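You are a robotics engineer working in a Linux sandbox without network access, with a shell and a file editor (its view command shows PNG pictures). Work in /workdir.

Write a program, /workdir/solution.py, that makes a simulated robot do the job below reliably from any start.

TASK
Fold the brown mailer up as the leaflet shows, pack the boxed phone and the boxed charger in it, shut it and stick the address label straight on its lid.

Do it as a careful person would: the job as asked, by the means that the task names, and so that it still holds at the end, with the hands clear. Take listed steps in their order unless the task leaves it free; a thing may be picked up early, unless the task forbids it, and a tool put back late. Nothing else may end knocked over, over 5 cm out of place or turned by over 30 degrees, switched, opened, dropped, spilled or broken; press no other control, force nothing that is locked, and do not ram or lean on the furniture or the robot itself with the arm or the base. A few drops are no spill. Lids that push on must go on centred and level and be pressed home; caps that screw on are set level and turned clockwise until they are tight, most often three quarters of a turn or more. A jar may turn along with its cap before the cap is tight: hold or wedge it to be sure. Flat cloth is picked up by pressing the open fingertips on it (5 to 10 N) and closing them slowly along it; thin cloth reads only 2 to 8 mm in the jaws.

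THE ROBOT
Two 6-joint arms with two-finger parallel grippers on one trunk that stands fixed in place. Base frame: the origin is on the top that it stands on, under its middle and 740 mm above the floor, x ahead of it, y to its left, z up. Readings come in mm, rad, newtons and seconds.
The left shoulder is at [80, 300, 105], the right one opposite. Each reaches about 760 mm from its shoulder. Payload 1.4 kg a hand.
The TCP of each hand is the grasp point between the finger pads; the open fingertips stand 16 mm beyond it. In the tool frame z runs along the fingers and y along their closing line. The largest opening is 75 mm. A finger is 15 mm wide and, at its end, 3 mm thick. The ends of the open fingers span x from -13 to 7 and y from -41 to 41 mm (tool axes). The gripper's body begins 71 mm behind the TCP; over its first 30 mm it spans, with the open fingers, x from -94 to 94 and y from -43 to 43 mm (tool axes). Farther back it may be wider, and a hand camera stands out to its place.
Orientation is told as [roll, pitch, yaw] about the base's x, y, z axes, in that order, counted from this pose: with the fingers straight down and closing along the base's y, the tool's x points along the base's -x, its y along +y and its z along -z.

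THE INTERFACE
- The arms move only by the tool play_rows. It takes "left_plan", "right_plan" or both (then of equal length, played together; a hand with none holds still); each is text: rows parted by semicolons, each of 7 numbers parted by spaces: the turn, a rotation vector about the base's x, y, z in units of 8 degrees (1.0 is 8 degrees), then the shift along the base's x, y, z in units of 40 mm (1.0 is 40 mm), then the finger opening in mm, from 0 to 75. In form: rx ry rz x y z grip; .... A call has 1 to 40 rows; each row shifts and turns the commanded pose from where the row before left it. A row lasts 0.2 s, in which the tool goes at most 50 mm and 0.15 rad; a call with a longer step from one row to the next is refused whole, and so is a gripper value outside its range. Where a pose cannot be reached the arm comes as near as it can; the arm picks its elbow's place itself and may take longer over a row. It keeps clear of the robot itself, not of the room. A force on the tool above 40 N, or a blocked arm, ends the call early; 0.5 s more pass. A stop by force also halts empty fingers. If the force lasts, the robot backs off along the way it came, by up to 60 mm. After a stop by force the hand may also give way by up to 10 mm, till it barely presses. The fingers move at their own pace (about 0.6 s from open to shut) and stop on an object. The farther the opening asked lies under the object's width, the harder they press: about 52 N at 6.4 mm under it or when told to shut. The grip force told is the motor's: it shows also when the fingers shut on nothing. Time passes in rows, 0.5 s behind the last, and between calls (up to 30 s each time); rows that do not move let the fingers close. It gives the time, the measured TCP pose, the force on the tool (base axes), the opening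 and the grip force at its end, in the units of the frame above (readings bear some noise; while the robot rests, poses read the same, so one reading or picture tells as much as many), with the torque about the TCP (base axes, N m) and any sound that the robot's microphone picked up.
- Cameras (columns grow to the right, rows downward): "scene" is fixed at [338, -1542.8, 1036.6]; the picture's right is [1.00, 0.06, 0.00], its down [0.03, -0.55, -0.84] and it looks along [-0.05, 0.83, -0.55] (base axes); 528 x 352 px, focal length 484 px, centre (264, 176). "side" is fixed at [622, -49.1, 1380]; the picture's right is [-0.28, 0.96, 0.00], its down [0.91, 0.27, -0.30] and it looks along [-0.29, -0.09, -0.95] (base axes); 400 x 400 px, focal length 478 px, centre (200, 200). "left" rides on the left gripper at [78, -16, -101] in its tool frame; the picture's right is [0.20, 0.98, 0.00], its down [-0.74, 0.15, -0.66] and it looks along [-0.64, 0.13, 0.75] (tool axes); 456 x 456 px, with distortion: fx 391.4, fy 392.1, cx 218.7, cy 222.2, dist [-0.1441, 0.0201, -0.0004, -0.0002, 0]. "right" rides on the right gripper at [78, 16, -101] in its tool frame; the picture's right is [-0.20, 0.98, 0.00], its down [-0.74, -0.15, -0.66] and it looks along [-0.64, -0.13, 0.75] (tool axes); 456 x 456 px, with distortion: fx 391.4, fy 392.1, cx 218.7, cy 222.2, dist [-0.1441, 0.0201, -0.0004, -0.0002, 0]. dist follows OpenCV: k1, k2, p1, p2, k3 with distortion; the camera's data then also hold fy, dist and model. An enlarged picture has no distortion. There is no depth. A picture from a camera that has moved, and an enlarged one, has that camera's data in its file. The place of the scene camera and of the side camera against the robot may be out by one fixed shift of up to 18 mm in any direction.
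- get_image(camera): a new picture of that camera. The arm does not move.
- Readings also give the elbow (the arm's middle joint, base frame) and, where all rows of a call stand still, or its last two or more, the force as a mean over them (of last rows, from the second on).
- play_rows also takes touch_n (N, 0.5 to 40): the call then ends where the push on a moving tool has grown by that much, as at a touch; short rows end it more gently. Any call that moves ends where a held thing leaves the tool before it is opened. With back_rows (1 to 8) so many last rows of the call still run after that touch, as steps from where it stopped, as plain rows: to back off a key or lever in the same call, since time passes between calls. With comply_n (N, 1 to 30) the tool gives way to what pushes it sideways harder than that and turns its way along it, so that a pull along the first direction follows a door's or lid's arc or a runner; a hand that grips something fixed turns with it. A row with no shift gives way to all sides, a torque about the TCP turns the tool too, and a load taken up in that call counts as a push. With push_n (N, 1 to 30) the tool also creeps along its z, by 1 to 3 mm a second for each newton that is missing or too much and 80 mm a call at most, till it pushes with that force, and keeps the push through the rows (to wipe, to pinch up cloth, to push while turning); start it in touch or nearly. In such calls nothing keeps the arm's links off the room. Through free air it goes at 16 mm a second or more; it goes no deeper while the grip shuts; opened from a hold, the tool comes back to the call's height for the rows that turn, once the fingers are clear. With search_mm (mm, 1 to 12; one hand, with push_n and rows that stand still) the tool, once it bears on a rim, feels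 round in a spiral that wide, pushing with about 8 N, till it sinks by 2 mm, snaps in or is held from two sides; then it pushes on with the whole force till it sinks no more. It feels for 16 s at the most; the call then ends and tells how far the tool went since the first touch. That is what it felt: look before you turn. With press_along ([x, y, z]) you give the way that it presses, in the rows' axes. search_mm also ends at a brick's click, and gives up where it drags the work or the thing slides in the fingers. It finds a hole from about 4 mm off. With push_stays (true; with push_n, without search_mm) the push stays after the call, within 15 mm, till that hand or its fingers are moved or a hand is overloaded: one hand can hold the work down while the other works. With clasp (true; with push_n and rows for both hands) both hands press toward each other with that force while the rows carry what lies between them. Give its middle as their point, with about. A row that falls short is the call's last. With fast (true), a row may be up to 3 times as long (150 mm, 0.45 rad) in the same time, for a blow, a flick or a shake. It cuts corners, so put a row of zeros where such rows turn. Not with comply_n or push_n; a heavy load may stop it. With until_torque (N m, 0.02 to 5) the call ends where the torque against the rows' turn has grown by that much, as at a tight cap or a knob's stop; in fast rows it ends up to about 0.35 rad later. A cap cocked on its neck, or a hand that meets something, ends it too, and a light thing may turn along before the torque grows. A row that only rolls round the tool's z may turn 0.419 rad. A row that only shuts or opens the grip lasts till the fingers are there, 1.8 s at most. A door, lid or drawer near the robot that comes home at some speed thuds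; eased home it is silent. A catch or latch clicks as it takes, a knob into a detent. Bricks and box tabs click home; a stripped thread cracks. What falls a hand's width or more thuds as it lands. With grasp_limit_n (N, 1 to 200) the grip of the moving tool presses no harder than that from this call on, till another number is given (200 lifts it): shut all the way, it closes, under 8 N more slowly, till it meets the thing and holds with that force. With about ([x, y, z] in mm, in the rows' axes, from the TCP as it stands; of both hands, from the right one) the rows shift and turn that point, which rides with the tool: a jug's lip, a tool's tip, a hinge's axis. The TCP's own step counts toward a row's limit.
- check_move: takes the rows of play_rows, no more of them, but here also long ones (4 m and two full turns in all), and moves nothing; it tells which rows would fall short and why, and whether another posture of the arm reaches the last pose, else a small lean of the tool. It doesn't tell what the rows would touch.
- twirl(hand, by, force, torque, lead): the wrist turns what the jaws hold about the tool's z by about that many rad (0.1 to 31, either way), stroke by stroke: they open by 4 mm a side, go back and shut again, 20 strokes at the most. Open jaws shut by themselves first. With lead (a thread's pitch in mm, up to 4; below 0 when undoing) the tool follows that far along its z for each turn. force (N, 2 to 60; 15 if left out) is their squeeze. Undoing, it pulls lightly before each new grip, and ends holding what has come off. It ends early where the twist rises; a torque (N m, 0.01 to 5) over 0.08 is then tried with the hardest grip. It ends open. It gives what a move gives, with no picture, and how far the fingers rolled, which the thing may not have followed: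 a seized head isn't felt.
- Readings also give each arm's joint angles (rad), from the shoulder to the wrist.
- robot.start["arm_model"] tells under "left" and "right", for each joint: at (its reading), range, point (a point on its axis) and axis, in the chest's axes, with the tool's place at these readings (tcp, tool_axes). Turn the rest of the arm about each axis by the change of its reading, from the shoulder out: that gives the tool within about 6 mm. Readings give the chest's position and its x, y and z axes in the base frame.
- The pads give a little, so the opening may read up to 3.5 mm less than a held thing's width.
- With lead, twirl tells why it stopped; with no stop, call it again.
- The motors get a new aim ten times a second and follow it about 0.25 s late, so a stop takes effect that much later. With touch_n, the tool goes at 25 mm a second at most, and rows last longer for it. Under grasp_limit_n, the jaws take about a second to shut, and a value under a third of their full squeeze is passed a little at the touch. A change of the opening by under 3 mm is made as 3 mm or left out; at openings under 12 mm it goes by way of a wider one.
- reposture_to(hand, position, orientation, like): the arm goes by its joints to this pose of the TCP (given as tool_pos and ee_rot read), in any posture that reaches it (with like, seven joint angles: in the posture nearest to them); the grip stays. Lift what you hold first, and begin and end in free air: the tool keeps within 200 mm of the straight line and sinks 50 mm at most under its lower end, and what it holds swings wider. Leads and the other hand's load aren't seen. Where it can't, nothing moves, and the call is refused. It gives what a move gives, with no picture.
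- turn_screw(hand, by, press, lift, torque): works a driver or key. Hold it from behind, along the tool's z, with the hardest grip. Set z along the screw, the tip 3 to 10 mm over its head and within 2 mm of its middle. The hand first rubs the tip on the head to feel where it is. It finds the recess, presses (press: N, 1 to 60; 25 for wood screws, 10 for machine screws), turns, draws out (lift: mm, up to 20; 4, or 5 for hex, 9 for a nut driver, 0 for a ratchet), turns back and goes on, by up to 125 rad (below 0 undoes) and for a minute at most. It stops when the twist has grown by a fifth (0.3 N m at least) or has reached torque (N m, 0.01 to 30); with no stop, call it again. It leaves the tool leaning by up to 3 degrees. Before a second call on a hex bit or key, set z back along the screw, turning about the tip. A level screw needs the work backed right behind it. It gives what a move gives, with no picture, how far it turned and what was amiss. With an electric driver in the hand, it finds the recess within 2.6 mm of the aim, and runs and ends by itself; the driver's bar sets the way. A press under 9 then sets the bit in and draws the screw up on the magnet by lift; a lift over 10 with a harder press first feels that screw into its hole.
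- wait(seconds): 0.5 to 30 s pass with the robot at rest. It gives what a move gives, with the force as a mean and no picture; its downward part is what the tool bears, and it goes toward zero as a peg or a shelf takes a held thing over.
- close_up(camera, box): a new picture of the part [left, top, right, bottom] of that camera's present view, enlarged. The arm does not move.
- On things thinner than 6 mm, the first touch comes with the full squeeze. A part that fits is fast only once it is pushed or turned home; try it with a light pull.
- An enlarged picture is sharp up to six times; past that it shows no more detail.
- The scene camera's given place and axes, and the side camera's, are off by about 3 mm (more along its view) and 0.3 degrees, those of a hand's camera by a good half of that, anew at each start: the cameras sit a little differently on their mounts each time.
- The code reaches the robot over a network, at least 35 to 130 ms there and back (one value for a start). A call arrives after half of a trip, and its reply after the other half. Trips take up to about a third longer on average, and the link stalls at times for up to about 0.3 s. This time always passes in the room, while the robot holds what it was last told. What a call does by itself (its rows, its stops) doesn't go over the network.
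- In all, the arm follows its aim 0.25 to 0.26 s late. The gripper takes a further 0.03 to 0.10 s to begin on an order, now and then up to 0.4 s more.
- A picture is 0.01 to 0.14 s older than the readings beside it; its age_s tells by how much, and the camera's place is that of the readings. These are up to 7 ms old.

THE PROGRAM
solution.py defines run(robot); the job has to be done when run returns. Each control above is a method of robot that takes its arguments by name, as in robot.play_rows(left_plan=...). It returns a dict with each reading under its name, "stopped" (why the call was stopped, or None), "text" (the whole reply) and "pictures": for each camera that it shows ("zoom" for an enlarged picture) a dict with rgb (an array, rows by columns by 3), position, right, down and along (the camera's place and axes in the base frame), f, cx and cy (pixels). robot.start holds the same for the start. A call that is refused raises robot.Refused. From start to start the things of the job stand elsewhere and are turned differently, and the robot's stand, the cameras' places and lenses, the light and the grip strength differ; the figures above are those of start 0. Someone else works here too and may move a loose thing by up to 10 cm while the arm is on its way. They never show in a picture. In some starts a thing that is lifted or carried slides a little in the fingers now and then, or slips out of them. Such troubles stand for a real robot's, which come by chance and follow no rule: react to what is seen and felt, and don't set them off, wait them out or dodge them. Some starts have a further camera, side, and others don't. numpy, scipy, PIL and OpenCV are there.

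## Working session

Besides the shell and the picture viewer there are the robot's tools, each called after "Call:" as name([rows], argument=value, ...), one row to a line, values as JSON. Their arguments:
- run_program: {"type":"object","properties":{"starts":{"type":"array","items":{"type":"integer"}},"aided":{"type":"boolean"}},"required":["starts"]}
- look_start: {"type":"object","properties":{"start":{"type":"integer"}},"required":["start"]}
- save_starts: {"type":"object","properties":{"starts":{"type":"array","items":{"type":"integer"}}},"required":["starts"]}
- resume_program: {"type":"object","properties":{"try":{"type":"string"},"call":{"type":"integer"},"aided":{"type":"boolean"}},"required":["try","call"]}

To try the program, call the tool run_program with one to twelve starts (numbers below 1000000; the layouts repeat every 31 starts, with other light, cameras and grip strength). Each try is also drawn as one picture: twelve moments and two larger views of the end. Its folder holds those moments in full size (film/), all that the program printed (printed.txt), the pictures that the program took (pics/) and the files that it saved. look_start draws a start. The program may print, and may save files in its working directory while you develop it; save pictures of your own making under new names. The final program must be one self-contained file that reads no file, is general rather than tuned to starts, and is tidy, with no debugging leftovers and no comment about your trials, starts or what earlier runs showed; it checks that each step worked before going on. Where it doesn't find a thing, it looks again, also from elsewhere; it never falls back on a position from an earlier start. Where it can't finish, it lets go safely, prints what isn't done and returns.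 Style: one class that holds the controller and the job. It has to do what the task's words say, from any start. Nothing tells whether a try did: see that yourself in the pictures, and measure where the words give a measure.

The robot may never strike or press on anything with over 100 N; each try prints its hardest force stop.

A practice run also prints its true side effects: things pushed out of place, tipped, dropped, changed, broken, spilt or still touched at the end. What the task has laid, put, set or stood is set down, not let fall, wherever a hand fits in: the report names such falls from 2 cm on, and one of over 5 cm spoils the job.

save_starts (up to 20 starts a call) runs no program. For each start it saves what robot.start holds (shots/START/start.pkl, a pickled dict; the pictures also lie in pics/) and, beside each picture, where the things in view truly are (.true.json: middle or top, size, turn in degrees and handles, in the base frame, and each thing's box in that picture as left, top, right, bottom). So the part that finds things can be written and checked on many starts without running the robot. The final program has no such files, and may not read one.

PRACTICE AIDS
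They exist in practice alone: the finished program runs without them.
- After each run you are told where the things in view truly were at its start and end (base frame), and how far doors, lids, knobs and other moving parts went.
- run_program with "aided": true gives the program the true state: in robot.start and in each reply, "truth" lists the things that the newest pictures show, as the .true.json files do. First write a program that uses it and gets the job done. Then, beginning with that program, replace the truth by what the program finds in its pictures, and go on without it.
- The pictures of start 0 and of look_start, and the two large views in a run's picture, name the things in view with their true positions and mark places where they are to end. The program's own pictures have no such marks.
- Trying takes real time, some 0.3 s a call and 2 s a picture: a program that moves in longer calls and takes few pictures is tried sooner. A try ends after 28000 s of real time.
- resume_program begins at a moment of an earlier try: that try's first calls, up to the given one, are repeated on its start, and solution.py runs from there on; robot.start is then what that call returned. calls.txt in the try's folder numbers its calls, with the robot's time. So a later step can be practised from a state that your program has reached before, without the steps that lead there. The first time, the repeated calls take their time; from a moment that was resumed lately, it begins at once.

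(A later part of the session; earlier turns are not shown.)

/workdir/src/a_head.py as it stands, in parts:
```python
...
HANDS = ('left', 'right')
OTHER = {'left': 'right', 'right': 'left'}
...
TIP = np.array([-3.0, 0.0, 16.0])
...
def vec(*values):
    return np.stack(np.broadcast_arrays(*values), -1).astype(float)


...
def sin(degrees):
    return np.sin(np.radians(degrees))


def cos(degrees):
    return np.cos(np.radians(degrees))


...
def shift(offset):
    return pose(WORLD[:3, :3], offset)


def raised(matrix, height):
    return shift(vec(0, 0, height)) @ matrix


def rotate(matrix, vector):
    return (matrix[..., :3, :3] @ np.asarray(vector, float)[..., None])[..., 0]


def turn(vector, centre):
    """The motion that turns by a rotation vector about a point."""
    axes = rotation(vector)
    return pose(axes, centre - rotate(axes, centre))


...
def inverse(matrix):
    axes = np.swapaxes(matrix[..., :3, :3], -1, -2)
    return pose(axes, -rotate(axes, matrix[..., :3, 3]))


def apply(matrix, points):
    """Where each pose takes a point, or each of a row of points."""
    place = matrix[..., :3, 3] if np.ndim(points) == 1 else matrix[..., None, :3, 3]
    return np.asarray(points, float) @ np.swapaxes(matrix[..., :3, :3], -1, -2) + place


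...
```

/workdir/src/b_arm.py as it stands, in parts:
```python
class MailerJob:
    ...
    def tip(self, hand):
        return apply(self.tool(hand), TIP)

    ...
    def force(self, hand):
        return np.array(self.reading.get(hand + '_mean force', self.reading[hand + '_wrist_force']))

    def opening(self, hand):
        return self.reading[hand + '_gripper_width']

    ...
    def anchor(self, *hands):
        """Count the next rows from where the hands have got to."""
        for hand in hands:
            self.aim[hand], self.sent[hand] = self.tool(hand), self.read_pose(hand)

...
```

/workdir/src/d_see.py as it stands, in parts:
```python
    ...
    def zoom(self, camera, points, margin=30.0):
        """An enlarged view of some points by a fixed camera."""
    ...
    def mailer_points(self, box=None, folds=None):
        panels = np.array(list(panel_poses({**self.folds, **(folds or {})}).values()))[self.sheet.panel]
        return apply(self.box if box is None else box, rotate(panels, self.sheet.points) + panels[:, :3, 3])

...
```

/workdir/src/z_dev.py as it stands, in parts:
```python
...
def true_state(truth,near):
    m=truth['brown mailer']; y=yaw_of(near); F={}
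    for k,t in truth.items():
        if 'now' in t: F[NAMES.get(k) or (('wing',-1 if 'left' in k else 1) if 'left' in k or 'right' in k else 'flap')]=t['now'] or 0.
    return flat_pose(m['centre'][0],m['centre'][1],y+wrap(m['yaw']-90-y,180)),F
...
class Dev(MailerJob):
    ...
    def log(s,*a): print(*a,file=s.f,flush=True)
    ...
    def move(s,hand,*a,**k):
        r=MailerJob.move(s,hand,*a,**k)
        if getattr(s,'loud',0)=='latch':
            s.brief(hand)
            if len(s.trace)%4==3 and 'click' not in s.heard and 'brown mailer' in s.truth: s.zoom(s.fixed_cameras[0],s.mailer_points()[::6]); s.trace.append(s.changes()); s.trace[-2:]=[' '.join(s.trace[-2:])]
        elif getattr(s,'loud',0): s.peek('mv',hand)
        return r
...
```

```bash
cd /workdir && cat src/e_look.py src/z_dev.py; cat mk.sh lg.sh stp.sh; cat tools/sum.py tools/pk.py; ls tools
```

```text
    # ---------------------------------------------------------------- keeping track of the mailer

    def state(self):
        """The mailer's place, its turn and its folds as one row of numbers."""
        return np.r_[self.box[:2, 3], yaw_of(self.box), [self.folds[name] for name in HINGES]]

    def silhouettes(self, view, states):
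        """The pixels of a view's tones that the mailer covers, for each of some states."""
        boxes, folds = unpack(states)
        faces = [self.project(view, apply(boxes @ panel, vec(*np.transpose(PANELS[name][3]), z)))[0]
                 for name, panel in panel_poses(folds).items() for z in (0, CARD)]
        for corners in zip(*[np.int32(4 * face - 6) for face in faces]):
            mask = np.zeros(view.tone.shape, np.uint8)
            for face in corners:
                cv2.fillPoly(mask, [face], 1, shift=4)
            yield mask

    def learn_tone(self, view):
        """Note a camera's tone of card, and return where its view has that tone on other things than the mailer."""
        mask = next(self.silhouettes(view, self.state()[None]))
        tones = view.tone[(mask > 0) & np.isfinite(view.tone)]
        if len(tones) > 100 or view.camera not in self.tones:
            self.tones[view.camera] = np.median(tones) if len(tones) else np.nan
        alike = (abs(view.tone - self.tones[view.camera]) < 0.8) & (cv2.dilate(mask, np.ones((5, 5))) == 0)
        return Record(camera=view.camera, focal=view.focal, centre=view.centre, alike=alike)

    def card_map(self, view):
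        """The area of card that each pixel shows; below zero for other things, and zero where it can't be told."""
        tone = view.tone - self.tones[view.camera]
        card = np.float32(np.nan_to_num(np.clip(np.minimum(5 * tone + 3, 4 - 2 * tone), -1, 1)))
        for old in self.backdrop:
            if old.camera == view.camera:
                scale = view.focal / old.focal
                warp = np.c_[np.diag(scale), (view.centre - 1.5 - scale * (old.centre - 1.5)) / 4]
                card[(cv2.warpAffine(np.float32(old.alike), warp, card.shape[::-1]) > 0.1) & (card > 0)] = 0
        feeder = self.things.get('feeder', self.box)
        if norm((feeder - view.eye)[:2, 3]) < norm((self.box - view.eye)[:2, 3]):
            corners = apply(feeder, grid((-0.55, 0.85), (-0.55, 0.55), (0, 1)) * SIZES['feeder'])
            hull = cv2.convexHull(np.int32(self.project(view, corners)[0] / 4))
            card = np.maximum(card, cv2.fillConvexPoly(np.full_like(card, -1), hull, 0))
        size = 4 * norm((self.box - view.eye)[:3, 3]) / view.focal.mean()
        return cv2.GaussianBlur(card, (0, 0), 2.5 / size) * size ** 2

    def overlap(self, view, card, states):
        """How much card the mailer covers in a view, for each of some states."""
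        return np.array([cv2.mean(card, mask)[0] * cv2.countNonZero(mask) for mask in self.silhouettes(view, states)])

    def inner_edges(self, view, state):
        """The length of a state's edges of card before card that a view shows, less those that it fails to show."""
        outline = self.mailer_outline(view, *unpack(state))
        strength, pixels, outward = self.contrast(view, outline, (-1.5, 0, 1.5), 2.0)
        seen = np.isfinite(strength.max(1))
        spots = pixels[seen] / norm(outward).mean()
        lengths = 9 / np.exp(-cdist(spots, spots, 'sqeuclidean') / 25).sum(1) * (outline.shade[seen] > 0)
        return lengths @ (np.clip(strength[seen].max(1), 0, 1) - 0.5)

    def evolve(self, score, states, loose, count=70):
        """The state with the highest score, by differential evolution of the loose parts of some states."""
        states = np.clip(states, LEAST, MOST)
        states = states[np.argsort(-score(states))[:count]]
        scores, random = score(states), self.random
        for _ in range(count):
            leaders = states[random.choice(np.argsort(-scores)[:count // 6], count)]
            steps = leaders - states + random.permutation(states) - random.permutation(states)
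            steps *= random.uniform(0.4, 0.9, (count, 1)) * (
                random.random(steps.shape) < random.uniform(0.2, 1.2, (count, 1)))
            trials = np.clip(states + steps + loose * random.normal(0, 0.4, steps.shape), LEAST, MOST)
            gains = score(trials) - scores
            states[gains > 0], scores = trials[gains > 0], scores + np.maximum(gains, 0)
        return states[scores.argmax()]

    def track(self, views, expected, touched):
        """How well some views, from 0 to 1, show the mailer in the state that suits them best, and that state.

        The silhouettes give most of it, and the inner edges the panels that stand before other card.
        """
        fast = self.fast.union(LID[1:] if self.is_shut(unpack(self.last_seen)[1]) else ())
        free = np.array([True] * 3 + [name not in fast for name in HINGES])
        loose = free & ([True] * 3 + [name in (*touched, 'lid', 'flap') for name in HINGES])
        stiffness, cards = np.r_[5, 5, 5, np.where(loose, 20, 70)[3:]], [self.card_map(view) for view in views]
        axes = np.eye(len(free))

        def score(states):
            covered = sum(self.overlap(view, card, states) for view, card in zip(views, cards))
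            return covered - np.sqrt(abs(states - expected)) @ stiffness

        wild, old = self.random.random((2, 700, 1))
        states = np.where(loose & (old < 0.3), np.r_[expected[:3], self.last_seen[3:]], expected)
        states += self.random.normal(0, 35 - 23 * axes[2], states.shape) * (self.random.random(states.shape) < wild * loose)
        state = self.evolve(score, states, loose)
        for axis in np.vstack([axes[free]] * 2):
            states = np.clip(state + np.outer(np.arange(-14, 15) * abs(np.arange(-14, 15)) / 2, axis), LEAST, MOST)
            state = states[score(states).argmax()]
        for axis in axes[3:][loose[3:]]:
            states = np.unique(np.clip(state + np.outer(np.arange(-180, 180, 4), axis), LEAST, MOST), axis=0)
            scores = score(states)
            state = max((scores[k] + 6 * sum(self.inner_edges(view, states[k]) for view in views), *states[k])
                        for k in np.flatnonzero(scores > scores.max() - 400))[1:]

        def outline(view, change=np.zeros(free.sum())):
            return self.mailer_outline(view, *unpack(state + change @ axes[free]))

        state = np.clip(state + self.fit(views, outline, (1.5 + 1.5 * loose)[free], (4, 2.5))[0] @ axes[free], LEAST, MOST)
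        pixels = self.project(views[0], self.mailer_points(*unpack(state)))[0]
        within = ((pixels > 0) & (pixels < views[0].colour.shape[1::-1])).all(1).mean()
        support = self.support(views, outline, 3)
        return support.sum() / max(60, len(support)) * min(1, within + 0.15), state

    def look(self, touched=()):
        """See how the mailer lies and is folded. Where that stays in doubt, look wider, and from a hand as well."""
        expected, fits = self.state(), []
        for attempt, guess in enumerate((expected, expected, self.last_seen)):
            box = unpack(guess)[0]
            points = np.vstack([self.mailer_points(box, unpack(state)[1])[::8] for state in (expected, self.last_seen)])
            self.clear_view(points)
            views = [self.zoom(camera, points, 160 if attempt else 60) for camera in self.fixed_cameras]
            if attempt or len(views) < 2:
                views += self.watch(points, attempt == 2)
            fits.append((*self.track(views, guess, HINGES if attempt else touched), views))
            if fits[-1][0] > 0.75:
                break
        support, state, views = max(fits, key=lambda fit: fit[0])
        require(support > 0.5, 'the mailer cannot be made out')
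        self.last_seen, (self.box, self.folds) = state, unpack(state)
        if self.is_shut(self.folds):
            frame = self.match_thing('stuck label', views, self.box)
            if frame is not None and (abs(apply(inverse(self.box), frame[:3, 3])) < (50, 80, 1)).all():
                self.label_place = inverse(self.box) @ frame

    @staticmethod
    def is_shut(folds):
        return folds['lid'] > 82

    def in_place(self):
        """Whether the mailer still lies where it was last seen."""
        view = self.zoom(self.fixed_cameras[0], self.mailer_points()[::6], 100)
        return self.moved_by(view) < 1500

    def moved_by(self, view):
        shifts = grid(*[(0, -15, 15, -40, 40, -80, 80)] * 2) @ np.eye(2, len(LEAST))
        covered = self.overlap(view, np.maximum(self.card_map(view), 0), self.state() + shifts)
        return covered.max() - covered[0]

import pickle, base64, traceback, zlib, time
np.set_printoptions(precision=1, suppress=True, linewidth=200)
SKIP=('left_','right_','time','chest','right joints','left joints','hardest press','stops so far')
NAMES={'front wall':'front','back wall':'back','lid':'lid','tuck flap':'flap'}
for w,s_ in(('left',-1),('right',1)):
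    NAMES.update({w+' front ear':('front ear',s_),w+' back ear':('back ear',s_),w+' outer wall':('outer',s_),w+' wall top':('rim',s_),w+' inner wall':('inner',s_)})
TN={'phone':'boxed phone','charger':'boxed charger','label':'address label','feeder':'label feeder'}
def short(k): return k if isinstance(k,str) else ''.join(w[0] for w in k[0].split())+'+-'[k[1]<0]
def true_state(truth,near):
    m=truth['brown mailer']; y=yaw_of(near); F={}
    for k,t in truth.items():
        if 'now' in t: F[NAMES.get(k) or (('wing',-1 if 'left' in k else 1) if 'left' in k or 'right' in k else 'flap')]=t['now'] or 0.
    return flat_pose(m['centre'][0],m['centre'][1],y+wrap(m['yaw']-90-y,180)),F
def xyy(M): return np.r_[M[:2,3],yaw_of(M)]
class Proxy:
    def __init__(s,robot,dev): s.r,s.d=robot,dev; s.start=robot.start; s.Refused=robot.Refused
    def __getattr__(s,name):
        def call(**k):
            r=getattr(s.r,name)(**k); s.d.n+=1; s.d.note(r); return r
        return call
class Dev(MailerJob):
    def __init__(s,robot):
        s.f=open('log.txt','w'); s.rec=[]; s.n=0; s.truth={}; s.shown=0; s.dry='dry' in vars(type(robot)); robot=Proxy(robot,s)
        if 'STATE' in globals():
            s.__dict__.update(pickle.loads(zlib.decompress(base64.b64decode(STATE)))); s.robot=robot; s.reading=robot.start; s.sheet=s.flat_sheet()
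        else:
            if NOSIDE: robot.start=dict(robot.start,pictures={k:v for k,v in robot.start['pictures'].items() if k!='side'})
            MailerJob.__init__(s,robot)
        globals()['print']=lambda *a,p=print,**k: p(*a,**k) if k else s.log('NOTE',*a)
        s.note(robot.start)
    def log(s,*a): print(*a,file=s.f,flush=True)
    def at(s): return f"#{s.n} {s.reading['time']:.0f}s"
    def note(s,r):
        for t in r.get('truth',[]) or []: s.truth[t['name'].replace('brown mailer ','')]=dict(t,at=s.n)
    def take(s,r):
        MailerJob.take(s,r)
        extra=[l for l in r['text'].split('\n') if not l.startswith(SKIP) and 'changed by as much' not in l and l.strip()]
        key=re.sub(r'[-\d.]+','',' '.join(extra)); same=key==getattr(s,'key',''); s.key=key
        if extra and not same: s.log('   >>',s.at(),' | '.join(extra).replace(', approached as far as the arm can','').replace('; the commanded pose is now the measured one','').replace(' (the readings are from after the stop)','')[:200])
    def view(s,cam,p):
        s.rec.append(dict(cam=cam,pic=dict(p,rgb=cv2.imencode('.png',p['rgb'][:,:,::-1])[1]),n=s.n,r={k:v for k,v in s.reading.items() if k not in('pictures','text','truth','arm_model')},truth=dict(s.truth),box=s.box,folds=dict(s.folds),things=dict(s.things),edge=s.edge,err=dict(s.errors),wall=s.wall))
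        return MailerJob.view(s,cam,p)
    def angles(s,tag=''):
        if 'brown mailer' not in s.truth: return s.log(f'  E{s.at()}',tag,xyy(s.box),' '.join(f'{short(k)}={v:.0f}' for k,v in s.folds.items() if abs(v)>3))
        B,F=true_state(s.truth,s.box); d=xyy(s.box)-xyy(B); d[2]=wrap(d[2])
        old=getattr(s,'F1',{}); s.F1=dict(F); s.F0=dict(F)
        s.log(f'  T{s.at()}',tag,xyy(B).round(),*['err',d.round()]*bool(norm(d)>2.5),*['TILT',s.truth['brown mailer']['tilt']]*bool(s.truth['brown mailer']['tilt']),' '.join(f"{short(k)}={F[k]:.0f}"+(f'({s.folds[k]-F[k]:+.0f})' if abs(s.folds[k]-F[k])>4.5 else '') for k in HINGES if k in F and max(abs(F[k]-old.get(k,0)),abs(s.folds[k]-F[k])-2)>2.5))
    def misses(s):
        out=[]
        for n,F in s.things.items():
            T=s.truth.get(TN.get(n))
            if T and n!='feeder': out.append(f"{n} {np.r_[F[:2,3]-T['centre'][:2],wrap(yaw_of(F)-T['yaw']+90*(n=='label'),180)]}")
        return ' '.join(out)
    def mark(s,name):
        s.wait(0.5)
        st={k:v for k,v in s.__dict__.items() if k not in('robot','f','rec','reading','shown','sheet','dry','step','trace','backdrop')}; st['backdrop']=s.backdrop
        st['cameras']={k:dict(v,rgb=np.zeros(v['rgb'].shape,np.uint8)) for k,v in s.cameras.items()}
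        open(f'mark_{name}.txt','w').write(f'{s.n}\n'+base64.b64encode(zlib.compress(pickle.dumps(st))).decode())
    def sync(s,things=()):
        s.box,F=true_state(s.truth,s.box); s.folds.update(F)
        for n in things:
            x=s.truth.get(TN[n])
            if x: s.things[n]=flat_pose(*x['centre'][:2],x['yaw']-90*(n=='label')+90*(n!='label' and x['size'][1]>x['size'][0]))
            if n=='label': s.things['feeder']=s.things['label']@shift((-LABEL_ON_FEEDER,0,0))
    def survey(s):
        if s.box is not None: return
        MailerJob.survey(s); s.angles('survey'); s.log('  edge',round(s.edge),'wall',round(s.wall),s.misses())
    def calibrate(s,views,reaches):
        r=MailerJob.calibrate(s,views,reaches)
        if len(r)<len(views)-2: s.log('  calib',len(r),len(views))
        return r
    def track(s,*a):
        r=MailerJob.track(s,*a); s.q.append(f'{r[0]:.2f}'); return r
    def look(s,touched=()):
        s.q=[]
        try: MailerJob.look(s,touched)
        finally: s.angles('q'+','.join(s.q) if len(s.q)>1 or s.q<['0.80'] else '')
        if s.label_place is not None:
            t=s.truth.get('address label'); s.log('  label',xyy(s.label_place),*([] if not t else [apply(inverse(true_state(s.truth,s.box)[0]),t['centre']),wrap(t['yaw']-s.truth['brown mailer']['yaw'],180),t['tilt']]))
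    def moved_by(s,view):
        r=MailerJob.moved_by(s,view)
        if r>400: s.log('  moved_by',s.at(),round(r))
        return r
    def seek(s,name):
        s.log('  seek',name,s.at()); r=MailerJob.seek(s,name); s.log('  ->',r,s.at(),s.misses()); return r
    def find_thing(s,name,views,near=None):
        r=MailerJob.find_thing(s,name,views,near)
        if near is not None: s.log('  at',s.at(),r,s.misses().split(name)[-1].split(']')[0],*(['moved',xyy(inverse(near)@s.things[name])] if r and norm(xyy(inverse(near)@s.things[name]))>4 else []))
        return r
    def carry(s,grips,boxes):
        s.log(s.at(),'carry',*[f'{h[0]}{apply(g,TIP).round()}' for h,g in grips.items()],'to',xyy(boxes[-1]).round()); return MailerJob.carry(s,grips,boxes)
    def peek(s,tag,hand):
        s.zoom('side',s.mailer_points()[::6]) if getattr(s,'where','')!='label' else [s.zoom(k,s.tip(hand)[None],90) for k in ('side','scene')]; R=s.box[:3,:3].T
        s.log(f"   {s.at()} {tag} {hand[0]}{apply(inverse(s.box),s.tip(hand)).round()} lag{(R@s.lag(hand)).round()} F{(R@s.force(hand)).round()} w{s.opening(hand):.0f}",s.changes())
    def changes(s):
        if 'brown mailer' not in s.truth: return ''
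        B,F=true_state(s.truth,s.box); old=getattr(s,'F0',{}); d=xyy(inverse(s.box)@B); out=[f'box{d.round()}']*bool(norm(d)>2.5)+[f'{short(k)}={v:.0f}' for k,v in F.items() if abs(v-old.get(k,0))>1.5]
        s.F0={**old,**{k:v for k,v in F.items() if abs(v-old.get(k,0))>1.5}}
        if getattr(s,'where','')=='label': t=s.truth['address label']; out.append(f"L{apply(inverse(B),t['centre']).round()} {wrap(t['yaw']-90-yaw_of(B),180):.0f} t{t['tilt']}")
        return ' '.join(out+['TILT']*bool(s.truth['brown mailer']['tilt']))
    def set_hold(s,task):
        MailerJob.set_hold(s,task); h=OTHER[task.hand]; d=rotate(inverse(s.box),s.tip(h)-apply(task.hold,TIP))
        if norm(d[:2])>4.5: s.log(f'   hold skid {d.round()}')
        if norm(s.force(h))>29 or PEEK: s.log('   hold F',s.force(h))
    def bear(s,*a):
        s.loud=PEEK>1; MailerJob.bear(s,*a); s.loud=False
    def label(s,task):
        s.loud=PEEK>1; s.where='label'; MailerJob.label(s,task); s.where=''; s.loud=False
    def latch(s,task):
        s.loud='latch'; s.trace=[]; s.brief(task.hand); MailerJob.latch(s,task); s.loud=False
        if len(s.trace)>5: s.log('   latch',' | '.join(s.trace))
    def brief(s,hand): s.trace.append(f"{apply(inverse(s.box),s.tip(hand))[1:].round()} F{s.force(hand)[2]:.0f} w{s.opening(hand):.1f}")
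    def move(s,hand,*a,**k):
        r=MailerJob.move(s,hand,*a,**k)
        if getattr(s,'loud',0)=='latch':
            s.brief(hand)
            if len(s.trace)%4==3 and 'click' not in s.heard and 'brown mailer' in s.truth: s.zoom(s.fixed_cameras[0],s.mailer_points()[::6]); s.trace.append(s.changes()); s.trace[-2:]=[' '.join(s.trace[-2:])]
        elif getattr(s,'loud',0): s.peek('mv',hand)
        return r
    def follow(s,task):
        s.tries+=1; s.loud=False
        if s.tries>TRIES: raise KeyboardInterrupt
        H=task.hold; s.log(s.at(),'do',task.hand[0],f'cost {task.cost:.1f}/{task.way.cost:.1f}',*([] if H is None else ['hold',apply(inverse(task.box)@H,TIP).round(),'z',(inverse(task.box)@H)[:3,2]]))
        for k,at in enumerate(task.way.stops):
            if (at.firm or at.then or s.k in ALL) and (PEEK or s.k in ALL):
                def then(task,old=at.then,k=k):
                    if old: old(task)
                    s.peek(f's{k}',task.hand)
                task.way.stops[k]=Record(**dict(vars(at),then=then))
        MailerJob.follow(s,task)
    def attempt(s,step,later):
        if step is not getattr(s,'step',None):
            s.step=None; s.mark(f'{getattr(s,"k",0)+1:02}'); s.k=getattr(s,'k',0)+1; s.log(f'== {s.k}',step.name,s.at()); s.tries=0; s.step=step
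            if s.k>LAST: raise KeyboardInterrupt
        try: MailerJob.attempt(s,step,later)
        except Exception as e: s.log('  SETBACK',s.at(),tb()[4:]); raise
PEEK=False; TRIES=9; LAST=99; ALL=(); NOSIDE=()
def exp(c): c.work()
def tb():
    import sys; e=sys.exc_info(); return 'EXC '+repr(e[1])[:200]+' '+'>'.join(f'{f.name}:{f.lineno}' for f in traceback.extract_tb(e[2])[1:])
def run(robot):
    c=Dev(robot); t=time.time()
    try: exp(c)
    except BaseException: c.log(tb())
    finally: c.log('end',c.at(),f'real {time.time()-t:.0f} cpu {time.process_time():.0f}'); pickle.dump(c.rec,open('rec.pkl','wb'))
#!/bin/bash
# mk.sh experiment.py [mark file]
cd /workdir; cat src/[a-y]_*.py src/z_dev.py $1 > solution.py
if [ -n "$2" ]; then echo "STATE='$(tail -1 $2)'" >> solution.py; echo "resume $(dirname $2) call $(head -1 $2)"; fi
python3 -m py_compile solution.py
#!/bin/bash
# lg.sh run-prefix [grep pattern]
for d in /workdir/runs/$1*; do echo "--- $(basename $d)"; cut -c1-${W:-170} $d/log.txt | sed 's/\. / /g; s/\.\]/]/g; s/  */ /g; s/\[ /[/g' | grep -E "${2:-.}"; done
#!/bin/bash
# stp.sh RUN_start step... : the log of these steps
d=$1; shift; for k in "$@"; do awk -v k="$k" '/^== /{p=($2==k)} p' /workdir/runs/$d/log.txt | cut -c1-${W:-150} | sed 's/\. / /g; s/\.\]/]/g; s/  */ /g; s/\[ /[/g' | grep -v "^EXC\|^end"; done
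# sum.py RUN [-v]: one line per run; steps that needed no retry are abbreviated
import sys,glob,re
for d in sorted(glob.glob('/workdir/runs/'+sys.argv[1]+'*')):
    L=open(d+'/log.txt').read(); parts=re.split(r'^== ',L,flags=re.M); out=[]
    for p in parts[1:]:
        h=p.split('\n')[0].split(); n=len(re.findall(r's do [lr]',p)); c=len(re.findall(r's carry',p))
        name=''.join(w[:2] for w in h[1:-2] if w not in('the','a','an','in','on','wall'))
        cost=max([float(x) for x in re.findall(r'cost ([\d.]+)',p)]+[0])
        out.append(f"{h[0]}{name}"+'c'*c+(f'x{n}' if n!=1 else '')+(f'${cost:.0f}' if cost>9 else '')+'!'*len(re.findall(r'>>.*(?:stopped|out of reach|blocked|thud)',p)))
    print(d.split('_')[-1],' '.join(o for o in out if not re.fullmatch(r'\d+(rafr|raba|crba|crfr|foea|rosi|fofl|fowi|paph|pach|stla|prlado)c?',o)),'|',*[l[:110] for l in L.split('\n') if l.startswith(('EXC','end','NOT'))])
# pk.py RUN n1 n2 ... : montage of the recorded views at these calls
import sys,pickle,glob,cv2
sys.path.insert(0,'/workdir/tools'); from mont import mont
d=glob.glob('/workdir/runs/'+sys.argv[1]+'*')[0]; R=pickle.load(open(d+'/rec.pkl','rb')); ims=[];L=[]
for n in sys.argv[2:]:
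    r=min(R,key=lambda r:abs(r['n']-int(n))); ims.append(cv2.imdecode(r['pic']['rgb'],1)); L.append(f"{r['n']} {r['cam']}")
ims=[cv2.resize(i,None,fx=420/i.shape[0],fy=420/i.shape[0],interpolation=cv2.INTER_AREA) for i in ims]
mont(ims,'/workdir/view/a.png',min(3,len(ims)),1.0,L)
cal.py
dry.py
ed.py
ft.py
looks.py
mont.py
off.py
pk.py
probe.py
sim.py
st.py
sub.py
sum.py
vs.py
vt.py
```

```bash
cd /workdir && W=260 ./stp.sh 087_start157 1 2 3 4 5 6 7; echo; W=200 ./stp.sh 087_start167 7; W=200 ./stp.sh 087_start176 11 12 13 14 15 16 17 | head -40
```

```text
== 1 raise the front wall #52 107s
#52 107s carry r[40 0 8] to [356 -138 29]
 T#65 144s [347 -156 33] 
#65 144s carry r[-40 0 8] to [377 -246 33]
 T#76 173s [376 -227 31] 
#76 173s do l cost 1.3/0.8 hold [-45 22 7] z [0 0 -1]
 T#90 207s [371 -231 31] front=58
== 2 raise the back wall #91 211s
#91 211s carry r[87 55 36] to [341 -21 101]
 T#104 238s [341 -21 101] 
#104 238s do r cost 2.5/0.8 hold [33 -30 7] z [-0.2 0 -1 ]
 T#120 287s [339 -25 100] back=56(-7)
== 3 crease the back wall #121 291s
#121 291s do r cost 0.7/0.0 hold [33 0 7] z [-0.2 -0 -1 ]
 T#143 339s [338 -25 100] back=89 lid=-37 flap=-1 be+=-43(+8) be-=-43
== 4 crease the front wall #144 343s
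#144 343s do l cost 0.0/0.0 hold [-22 -25 7] z [0 0 -1]
 T#163 388s [338 -32 99] front=95 fe+=-41 be+=-43(+8) fe-=-41
== 5 fold a front ear in #164 394s
#164 394s carry r[65 55 36] to [323 -182 159]
 T#174 419s [326 -183 159] front=89 back=82 be+=-36 w-=0(+5)
#174 419s do l cost 0.3/0.0 hold [10 55 7] z [0 0 -1]
 T#192 466s [326 -182 159] front=83 fe-=94 be-=-43(+5) w-=0(+6)
== 6 fold a back ear in #193 469s
#193 469s do l cost 0.4/0.0 hold [10 40 7] z [0 0 -1]
 T#210 514s [326 -182 159] be-=87 w-=0(+7)
== 7 roll a side wall in #211 517s
#211 517s do l cost 0.2/0.0 hold [10 40 7] z [0 0 -1]
 latch [-101 34] F1 w24.4 | [-106 34] F-0 w10.0 | [-108 29] F25 w8.6 fe-=90 o-=90 r-=68 i-=112 front=91 be-=90 | [-104 17] F6 w17.8 | [-104 30] F-4 w17.8 | [-106 32] F-0 w12.6 | [-105 18] F3 w12.6 i-=110 | [-104 17] F2 w17.8 |
 T#276 636s [325 -180 159] front=91 lid=-42 fe-=90 w-=0(+7) o-=52 r-=44(-37) i-=69(+33)
#276 636s do l cost 0.3/0.0 hold [10 40 7] z [0 0 -1]
 latch [-101 32] F-2 w24.0 | [-106 32] F0 w9.2 | [-106 19] F5 w9.2 o-=90 r-=70 i-=110 be-=90 | [-103 17] F3 w18.4 | [-102 31] F0 w18.4 | [-104 31] F0 w14.6 | [-105 19] F11 w8.8 | [-102 16] F4 w17.8 | [-103 31] F-3 w18.0 |
 T#338 737s [325 -178 159] w-=0(+7) r-=44(-36) i-=69(+32)
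#338 737s do l cost 0.3/0.0 hold [30 40 7] z [0 0 -1]
 latch [-102 33] F0 w23.8 | [-107 32] F0 w8.8 | [-108 28] F25 w8.8 o-=90 r-=68 i-=112 be-=90 | [-104 16] F6 w17.8 | [-104 30] F-3 w18.0 | [-106 31] F-0 w8.6 | [-108 27] F22 w8.6 | [-104 16] F6 w17.6 | [-104 30] F-3 w17.8 
 T#400 839s [323 -175 160] w-=0(+7) r-=44(-35) i-=69(+32)
#400 839s do l cost 0.3/0.0 hold [30 40 7] z [0 0 -1]
 latch [-101 34] F0 w24.2 | [-107 34] F0 w9.2 | [-106 19] F6 w9.2 o-=90 r-=70 i-=110 be-=90 | [-104 16] F2 w18.4 | [-104 33] F0 w16.0 | [-105 33] F0 w12.4 | [-107 17] F4 w9.2 | [-104 16] F1 w18.4 | [-105 34] F-2 w14.8 | [
 T#459 941s [322 -173 161] w-=0(+7) r-=44(-36) i-=69(+32)
#459 941s do l cost 0.3/0.0 hold [30 40 7] z [0 0 -1]
 latch [-102 34] F-1 w23.6 | [-106 34] F0 w9.0 | [-107 22] F10 w9.2 box[2 -2 1] o-=90 r-=69 i-=111 be-=90 | [-103 17] F2 w18.4 | [-103 32] F-3 w18.4 | [-104 32] F-2 w14.8 | [-106 19] F5 w9.2 box[2 -2 1] r-=71 i-=109 | [-
 T#520 1046s [320 -170 162] w-=0(+7) r-=44(-37) i-=69(+33)
#520 1046s do l cost 0.3/0.0 hold [30 40 7] z [0 0 -1]
 latch [-82 37] F-1 w23.2 | [-93 36] F0 w0.0 | [-88 23] F7 w0.0 box[0 -5 -0] o-=88 r-=76 i-=82 be-=89 back=86 | [-80 25] F7 w17.4 | [-85 35] F-2 w17.6 | [-94 35] F-1 w0.0 | [-90 22] F7 w0.0 box[1 -6 -0] i-=84 | [-81 24] F8 w17
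 T#593 1160s [323 -161 160] r-=52(-41) i-=64(+37)
NOTE Giving up: cannot roll a side wall in: six tries failed.
NOTE Not done: folding the mailer, packing the phone, packing the charger, shutting the mailer, sticking the label on straight.

== 7 roll a side wall in #232 560s
#232 560s do l cost 0.3/0.0 hold [10 40 7] z [0 0 -1]
 >> #254 610s stopped in row 3 (left hand): the held thing left the tool
 latch [-101 34] F0 w23.8 | [-105 34] F0 w12.8 | [-105 22] F9 w13.2 fe-=90 r-=71 o-=90 i-=104 front=91 be-=90 back=84 | [-105 16] F2 w18.3 | [-103 33] F-5 w18.7 | [-104 34] F
 T#298 681s [328 -204 156] front=91 be-=90(-6) w-=0(+5) o-=90 r-=78 i-=101
#298 681s do l cost 0.3/0.0 hold [30 40 7] z [0 0 -1]
 >> #326 726s heard: click, click
 T#336 740s [328 -204 156] back=88
== 11 fold the flap #366 787s
#366 787s do l cost 0.0/0.0 hold [20 55 7] z [0 0 -1]
 T#383 839s [306 -123 -159] lid=-39 flap=70
== 12 fold a wing #384 842s
#384 842s carry r[66 55 36] to [306 -4 171]
 T#394 862s [305 -3 171] 
#394 862s do r cost 0.9/0.0 hold [-20 -0 7] z [-0.2 0.1 -1 ]
 >> #413 903s the left forearm leant on something, up to 6 N
 T#418 910s [313 13 157] lid=-9 flap=33 w+=12
== 13 fold the flap #419 913s
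#419 913s do l cost 0.9/0.0 hold [20 55 7] z [-0.2 -0.1 -1 ]
 T#436 974s [313 13 157] flap=71
== 14 fold a wing #437 977s
#437 977s carry r[66 55 36] to [312 -197 17]
 T#449 1004s [316 -201 18] 
#449 1004s do l cost 1.1/0.0 hold [-0 0 7] z [-0.2 0 -1 ]
 T#475 1054s [315 -201 18] w+=97
== 15 fold a wing #476 1058s
#476 1058s carry r[66 -55 36] to [359 -292 -112]
 T#487 1083s [355 -291 -111] 
#487 1083s do l cost 17.4/1.0 hold [0 -20 7] z [-0.3 0.1 -0.9]
 T#512 1134s [355 -289 -110] w-=97(-7)
== 16 pack the phone #513 1138s
#513 1138s carry r[66 -55 36] to [310 -20 30]
 T#526 1182s [308 -15 29] 
 at #530 1187s True [1.1 0.5 0.6
#535 1196s do r cost 0.8/0.2
 T#545 1214s [308 -15 29] 
== 17 pack the charger #546 1217s
 SETBACK #546 1217s RuntimeError('the arms find no way to do it') attempt:1848>require:324
 T#549 1233s [308 -15 29] 
 SETBACK #549 1233s RuntimeError('the arms find no way to do it') attempt:1848>require:324
 T#552 1251s [308 -15 29] 
 SETBACK #552 1251s RuntimeError('the arms find no way to do it') attempt:1848>require:324
 T#554 1251s [308 -15 29] 
 SETBACK #554 1251s RuntimeError('the arms find no way to do it') attempt:1848>require:324
 T#556 1251s [308 -15 29] 
 SETBACK #556 1251s RuntimeError('the arms find no way to do it') attempt:1848>require:324
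 T#558 1251s [308 -15 29] 
 SETBACK #558 1251s RuntimeError('the arms find no way to do it') attempt:1848>require:324
```

```bash
cd /workdir && grep -h latch runs/087_start157/log.txt | sed 's/\. / /g; s/\.\]/]/g; s/  */ /g; s/\[ /[/g' | head -3; echo; for s in 155 156 158 159 161 162 163 167 176; do echo $s; grep -h latch runs/087_start$s/log.txt | sed 's/\. / /g; s/\.\]/]/g; s/  */ /g; s/\[ /[/g' | cut -c1-700; done; ls runs/087_start157 runs/087_start157/pics | head -60
```

```text
 latch [-101 34] F1 w24.4 | [-106 34] F-0 w10.0 | [-108 29] F25 w8.6 fe-=90 o-=90 r-=68 i-=112 front=91 be-=90 | [-104 17] F6 w17.8 | [-104 30] F-4 w17.8 | [-106 32] F-0 w12.6 | [-105 18] F3 w12.6 i-=110 | [-104 17] F2 w17.8 | [-104 32] F-3 w18.0 | [-105 33] F-0 w12.8 | [-107 17] F4 w9.8 r-=65 i-=114 | [-105 16] F2 w18.0 | [-104 31] F-3 w18.0 | [-104 31] F-0 w18.2 | [-104 18] F2 w18.0 i-=105 | [-104 18] F3 w18.0 | [-104 31] F-4 w18.2 | [-108 32] F-0 w9.0 | [-108 21] F12 w9.2 box[2 -2 0] r-=67 i-=113 | [-104 15] F3 w18.4 | [-104 30] F-3 w18.4 | [-106 31] F-4 w8.4 | [-108 27] F24 w8.4 box[2 -2 0] r-=64 i-=116 | [-105 17] F6 w17.6 | [-105 30] F-3 w17.6
 latch [-101 32] F-2 w24.0 | [-106 32] F0 w9.2 | [-106 19] F5 w9.2 o-=90 r-=70 i-=110 be-=90 | [-103 17] F3 w18.4 | [-102 31] F0 w18.4 | [-104 31] F0 w14.6 | [-105 19] F11 w8.8 | [-102 16] F4 w17.8 | [-103 31] F-3 w18.0 | [-106 32] F-0 w9.6 | [-106 17] F5 w9.6 | [-103 16] F2 w17.6 | [-103 30] F-3 w17.8 | [-103 31] F0 w17.8 | [-104 15] F0 w14.0 r-=67 i-=108 | [-104 15] F2 w18.0 | [-103 31] F-4 w18.0 | [-106 32] F-0 w8.8 | [-108 27] F24 w8.8 i-=113 | [-104 15] F5 w17.8 | [-104 29] F-3 w18.0 | [-104 31] F-2 w17.2 | [-107 17] F5 w9.4 | [-106 16] F2 w18.4 | [-104 32] F-1 w18.8
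 latch [-102 33] F0 w23.8 | [-107 32] F0 w8.8 | [-108 28] F25 w8.8 o-=90 r-=68 i-=112 be-=90 | [-104 16] F6 w17.8 | [-104 30] F-3 w18.0 | [-106 31] F-0 w8.6 | [-108 27] F22 w8.6 | [-104 16] F6 w17.6 | [-104 30] F-3 w17.8 | [-107 30] F0 w9.0 | [-108 19] F10 w9.4 box[2 -2 1] | [-104 14] F3 w18.4 | [-105 30] F-3 w18.4 | [-105 30] F-3 w18.4 | [-105 16] F3 w16.6 box[2 -2 1] i-=108 | [-105 15] F1 w18.4 | [-105 31] F-1 w17.6 | [-107 31] F-0 w9.0 | [-108 21] F15 w9.4 box[3 -3 1] i-=111 | [-105 15] F4 w18.2 | [-105 30] F-4 w18.4 | [-108 30] F-3 w9.2 | [-108 19] F7 w9.2 box[3 -3 1] | [-106 15] F2 w18.4 | [-105 31] F0 w18.4

155
 latch [103 33] F-1 w24.0 | [105 33] F0 w14.3 | [107 21] F23 w8.9 box[5 2 -1] front=91 i+=105 fe+=90 r+=75 o+=90 back=89 be+=90 | [106 15] F5 w17.8 | [106 33] F-2 w17.8 | [106 35] F-0 w9.5 | [108 19] F5 w9.7 | [107 15] F2 w17.6 | [106 34] F-2 w17.6
156
158
159
 latch [-105 31] F-2 w23.8 | [-107 32] F-0 w15.2 | [-107 16] F7 w15.0 box[5 -5 1] i-=103 r-=71 fe-=90 front=91 o-=90 back=88 be-=90 | [-106 15] F4 w18.1 | [-106 32] F0 w18.2 | [-109 33] F0 w8.6 | [-109 24] F34 w8.7 box[5 -4 1] i-=109 | [-108 14] F7 w17.7 | [-108 33] F-2 w17.7 | [-109 34] F-0 w9.3 | [-109 17] F7 w9.3 | [-108 14] F2 w18.4 | [-107 32] F-2 w18.4
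161
 latch [102 34] F1 w24.2 | [105 34] F0 w14.0 | [105 22] F12 w14.6 fe+=90 front=91 o+=89 r+=73 i+=100 be+=90 back=87 | [105 17] F4 w18.5 | [104 33] F-3 w17.7 | [105 33] F0 w14.8 | [105 21] F10 w15.1 box[3 1 -0] | [105 17] F4 w17.9 | [104 33] F-5 w18.2 | [106 35] F-1 w8.6 | [109 27] F27 w8.8 box[3 2 -0] i+=108 | [108 34] F-0 w17.7 | [106 33] F-2 w17.7 | [107 33] F-1 w9.1 | [109 25] F24 w9.1 | [108 32] F-0 w18.2 | [108 33] F-1 w18.2
 latch [-103 34] F0 w24.2 | [-104 34] F-0 w15.1 | [-105 16] F3 w8.8 box[5 -1 1] i-=105 fe-=90 r-=75 o-=90 | [-105 16] F2 w17.7 | [-105 34] F-2 w17.7 | [-105 35] F-0 w9.1 | [-105 23] F30 w9.4 | [-105 16] F7 w18.5 | [-106 34] F-2 w18.5
162
163
 latch [103 34] F-0 w24.4 | [105 34] F0 w15.8 | [105 19] F7 w15.5 box[4 5 -1] front=91 fe+=90 o+=89 r+=73 i+=100 back=89 | [105 17] F2 w18.6 | [105 35] F-1 w18.3 | [107 35] F0 w8.5 | [107 33] F18 w8.5 box[4 5 -1] r+=71 i+=110 | [107 28] F4 w17.6 | [105 28] F-0 w17.6 | [106 29] F3 w12.0 | [107 11] F6 w12.2 box[5 4 -1] i+=108 | [106 9] F1 w18.1 | [106 27] F-1 w18.1 | [106 27] F-0 w11.5 | [106 11] F6 w11.8 box[5 4 -1] | [106 8] F1 w17.6 | [106 28] F-3 w17.6 | [107 29] F0 w9.1 | [107 12] F12 w9.2 | [106 9] F4 w18.3 | [105 27] F-2 w18.3
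167
 latch [-101 34] F0 w23.8 | [-105 34] F0 w12.8 | [-105 22] F9 w13.2 fe-=90 r-=71 o-=90 i-=104 front=91 be-=90 back=84 | [-105 16] F2 w18.3 | [-103 33] F-5 w18.7 | [-104 34] F-2 w15.8 | [-106 22] F8 w8.8 i-=108 | [-106 17] F3 w17.8 | [-105 32] F-1 w17.8 | [-106 33] F-0 w9.0 | [-107 29] F18 w9.0 r-=74 | [-108 17] F4 w18.0 | [-107 33] F-2 w18.0 | [-106 35] F0 w9.2 | [-106 21] F4 w9.5 r-=75 i-=105 | [-107 18] F1 w18.5 | [-107 34] F-2 w18.5 | [-107 35] F1 w8.8 | [-107 31] F21 w8.8 | [-108 17] F5 w17.8 | [-107 36] F-3 w17.8 | [-106 37] F-0 w9.0 | [-107 31] F21 w9.5 r-=78 i-=102 | [-108 18] F5 w18.3 | [-108 35] F-2 w18.3
176
 latch [104 31] F-3 w24.3 | [106 32] F-1 w16.0 | [106 16] F8 w16.3 box[5 4 -0] fe+=90 r+=74 i+=99 o+=89 be+=90 | [106 14] F3 w16.6 | [105 30] F-6 w16.3 | [105 30] F-0 w16.0 | [108 13] F0 w9.0 box[7 4 -2] r+=69 i+=111 | [107 13] F-0 w18.2 | [108 31] F-1 w18.2 | [108 32] F-0 w12.2 | [109 17] F19 w9.0 | [108 14] F5 w17.9 | [107 32] F-2 w17.9
runs/087_start157:
calls.txt
film
film.png
log.txt
mark_01.txt
mark_02.txt
mark_03.txt
mark_04.txt
mark_05.txt
mark_06.txt
mark_07.txt
pics
printed.txt
rec.pkl
solution.py

runs/087_start157/pics:
000_left.json
000_left.png
000_right.json
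000_right.png
000_scene.json
000_scene.png
000_side.json
000_side.png
004_zoom.json
004_zoom.png
005_zoom.json
005_zoom.png
008_left.json
008_left.png
010_left.json
010_left.png
014_left.json
014_left.png
016_left.json
016_left.png
020_left.json
020_left.png
022_left.json
022_left.png
026_left.json
026_left.png
029_left.json
029_left.png
034_right.json
034_right.png
038_right.json
038_right.png
043_right.json
043_right.png
046_right.json
046_right.png
049_right.json
049_right.png
053_right.json
053_right.png
056_right.json
056_right.png
```

```bash
cd /workdir && sed -n '211,262p' runs/087_start157/calls.txt | cut -c1-170; python3 tools/pk.py 087_start157 243 248 276; cat dev/y4.py; ls dev
```

```text
211 517.3 s wait
212 520.4 s play_rows
213 521.2 s play_rows
214 521.3 s close_up
215 523.2 s play_rows
216 525.0 s play_rows
217 526.9 s play_rows
218 528.7 s play_rows
219 531.8 s play_rows
220 532.6 s play_rows
221 541.2 s play_rows
222 549.9 s play_rows
223 553.5 s play_rows
224 555.8 s play_rows
225 557.0 s play_rows
226 558.0 s play_rows
227 559.6 s play_rows
228 561.4 s play_rows
229 562.7 s play_rows
230 564.0 s play_rows
231 564.8 s play_rows
232 566.8 s play_rows
233 568.2 s play_rows
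234 569.4 s play_rows
235 570.3 s play_rows
236 571.1 s play_rows
237 572.1 s play_rows
238 573.0 s play_rows
239 573.8 s play_rows
240 576.6 s play_rows
241 579.8 s play_rows
242 579.9 s close_up
243 581.4 s play_rows
244 582.8 s play_rows
245 584.9 s play_rows
246 587.9 s play_rows
247 588.0 s close_up
248 589.7 s play_rows
249 591.1 s play_rows
250 593.5 s play_rows
251 597.4 s play_rows
252 597.5 s close_up
253 599.0 s play_rows
254 600.4 s play_rows
255 602.5 s play_rows
256 605.5 s play_rows
257 605.6 s close_up
258 606.9 s play_rows
259 608.4 s play_rows
260 611.0 s play_rows
261 614.9 s play_rows
262 615.0 s close_up
PEEK=0; TRIES=6
blank.py
ctl.py
e1.py
e2.py
e3.py
e4.py
e5.py
fit1.py
flapmap.py
h.py
help.py
kin.py
maps.py
model0.py
reach.py
rect.py
t1.py
t2.py
t3.py
v1.py
v2.py
v3.py
v3b.py
wingmap.py
x1.py
x2.py
x3.py
x4.py
x5.py
x6.py
x7.py
x8.py
x9.py
y1.py
y2.py
y3.py
y4.py
```

View /workdir/view/a.png

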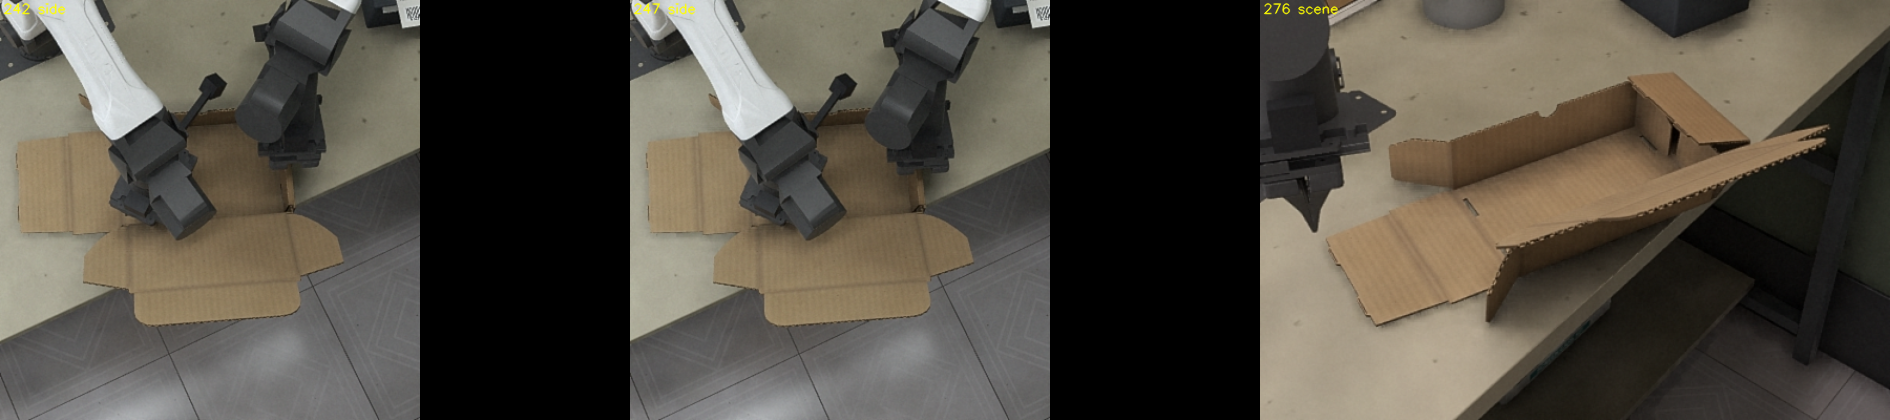

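```bash
cd /workdir && cat > dev/l0.py <<'EOF'
PEEK=0; TRIES=6
def st(c,h,tag=''):
    c.zoom('side',c.mailer_points()[::6]); B,F=true_state(c.truth,c.box); s=c.side
    o,r,i=[F[p,s] for p in('outer','rim','inner')]; R=B[:3,:3].T
    ty=108.2+63*cos(o)+6.8*cos(o+r)+63.5*cos(o+r+i); tz=1.5+63*sin(o)+6.8*sin(o+r)+63.5*sin(o+r+i)
    c.log(f"{tag} {apply(inverse(B),c.tip(h))[1:].round()} F{(R@c.force(h))[1:].round()} w{c.opening(h):.1f} {o:.0f}/{r:.1f}/{i:.1f} tab {ty:.1f} {tz:.1f}",'CLICK'*('click' in c.heard))
    if 'click' in c.heard: raise KeyboardInterrupt
def setup(c,h,side):
    c.side=side; c.heard=''; c.anchor(*HANDS); c.grip[OTHER[h]]=0; c.grip[h]=24
    start=c.aim[h]; z0=apply(inverse(c.box),c.tip(h))[2]
    return lambda z,roll=0,y=0: turn(rotate(c.box,vec(-side*roll,0,0)),apply(raised(start,z-z0),TIP)+rotate(c.box,vec(0,side*y,0)))@shift(rotate(c.box,vec(0,side*y,0)))@raised(start,z-z0)
EOF
cat dev/l0.py > dev/l1.py; cat >> dev/l1.py <<'EOF'
def exp(c):
    h='left'; P=setup(c,h,-1); st(c,h,'0')
    for w in (15,12,9):
        c.move(h,grip=20); c.move(h,P(56),step=6); st(c,h,'up')
        c.move(h,grip=w,rest=2); st(c,h,f'w{w}')
        for z in (46,36,22):
            c.move(h,P(z),step=2); st(c,h,f' z{z}')
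EOF
./mk.sh dev/l1.py runs/087_start157/mark_07.txt
```

```text
resume runs/087_start157 call 211
```

Call:
resume_program(try="087_start157", call=239, aided=true)

```text
start 157: the program ran to its end; ended at 610 s after 36 calls; force stops 0; side effects: post box is still touched; post box left side is still touched; post box left inner is still touched; post box lid is still touched; picture: runs/088_start157/film.png
truly, at the start (base frame, mm): brown mailer middle [251.0, -228.0, 2.0], turned 119.0 degrees; boxed phone middle [312.0, -614.0, 9.0], turned -166.0 degrees; brown mailer inside top [247.0, -230.0, 3.0], turned 119.0 degrees; boxed charger middle [173.0, -538.0, 10.0], turned 15.0 degrees; address label middle [240.0, 167.0, 75.0], turned 74.0 degrees; brown mailer left front ear middle [401.0, -298.0, 2.0], turned to -0.0 degrees (shut 90.0, open 0.0); brown mailer left outer wall middle [319.0, -350.0, 2.0], turned to 0.0 degrees (shut 90.0, open 0.0); brown mailer left wall top middle [336.0, -380.0, 2.0], turned to 0.0 degrees (shut 90.0, open 0.0); brown mailer left inner wall middle [353.0, -410.0, 2.0], turned to 0.0 degrees (shut 90.0, open 0.0); brown mailer front wall middle [336.0, -180.0, 2.0], turned to 0.0 degrees (shut 90.0, open 0.0); brown mailer left back ear middle [232.0, -393.0, 2.0], turned to 0.0 degrees (shut 90.0, open 0.0); label feeder middle [204.0, 177.0, 38.0], turned 74.0 degrees; brown mailer back wall middle [165.0, -276.0, 2.0], turned to -0.0 degrees (shut 90.0, open 0.0); brown mailer right front ear middle [269.0, -63.0, 2.0], turned to -0.0 degrees (shut 90.0, open 0.0); brown mailer right outer wall middle [182.0, -105.0, 2.0], turned to 0.0 degrees (shut 90.0, open 0.0); brown mailer left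 lid wing middle [138.0, -429.0, 2.0], turned to 0.0 degrees (shut 90.0, open 0.0)
truly, at the end (base frame, mm): brown mailer middle [326.0, -180.0, 2.0], turned -111.0 degrees; boxed phone middle [312.0, -614.0, 9.0], turned -166.0 degrees; brown mailer inside top [329.0, -182.0, 3.0], turned -111.0 degrees; boxed charger middle [173.0, -538.0, 10.0], turned 15.0 degrees; address label middle [240.0, 167.0, 75.0], turned 74.0 degrees; brown mailer left inner wall middle [362.0, -85.0, 36.0], turned to 114.2 degrees (shut 90.0, open 0.0); brown mailer left outer wall middle [364.0, -79.0, 33.0], turned to 90.2 degrees (shut 90.0, open 0.0); brown mailer left wall top middle [363.0, -82.0, 66.0], turned to 65.6 degrees (shut 90.0, open 0.0); brown mailer left back ear middle [400.0, -96.0, 35.0], turned to 90.0 degrees (shut 90.0, open 0.0); brown mailer front wall middle [264.0, -157.0, 33.0], turned to 91.1 degrees (shut 90.0, open 0.0); brown mailer back wall middle [391.0, -205.0, 33.0], turned to 83.3 degrees (shut 90.0, open 0.0); brown mailer right outer wall middle [276.0, -311.0, 2.0], turned to 0.6 degrees (shut 90.0, open 0.0); brown mailer right front ear middle [201.0, -269.0, 32.0], turned to -40.4 degrees (shut 90.0, open 0.0); brown mailer right back ear middle [362.0, -332.0, 29.0], turned to -35.9 degrees (shut 90.0, open 0.0); brown mailer right wall top middle [264.0, -344.0, 2.0], turned to -0.0 degrees (shut 90.0, open 0.0); brown mailer left lid wing middle [484.0, -111.0, 108.0], turned to 0.1 degrees (shut 90.0, open 0.0)
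truly, parts that move: brown mailer left front ear turns from 90 (shut) to 0 (open) degrees: -0 at the start, -72.2 to 157.5 on the way, 89.8 at the end; brown mailer left outer wall turns from 90 (shut) to 0 (open) degrees: 0 at the start, 0 to 90.5 on the way, 90.2 at the end; brown mailer left wall top turns from 90 (shut) to 0 (open) degrees: 0 at the start, 0 to 79.7 on the way, 65.6 at the end; brown mailer left inner wall turns from 90 (shut) to 0 (open) degrees: 0 at the start, 0 to 115.2 on the way, 114.2 at the end; brown mailer front wall turns from 90 (shut) to 0 (open) degrees: 0 at the start, 0 to 159 on the way, 91.1 at the end; brown mailer left back ear turns from 90 (shut) to 0 (open) degrees: 0 at the start, -75.4 to 146.8 on the way, 90 at the end; brown mailer back wall turns from 90 (shut) to 0 (open) degrees: -0 at the start, -0.3 to 160.2 on the way, 83.3 at the end; brown mailer right front ear turns from 90 (shut) to 0 (open) degrees: -0 at the start, -72.2 to -0 on the way, -40.4 at the end
```

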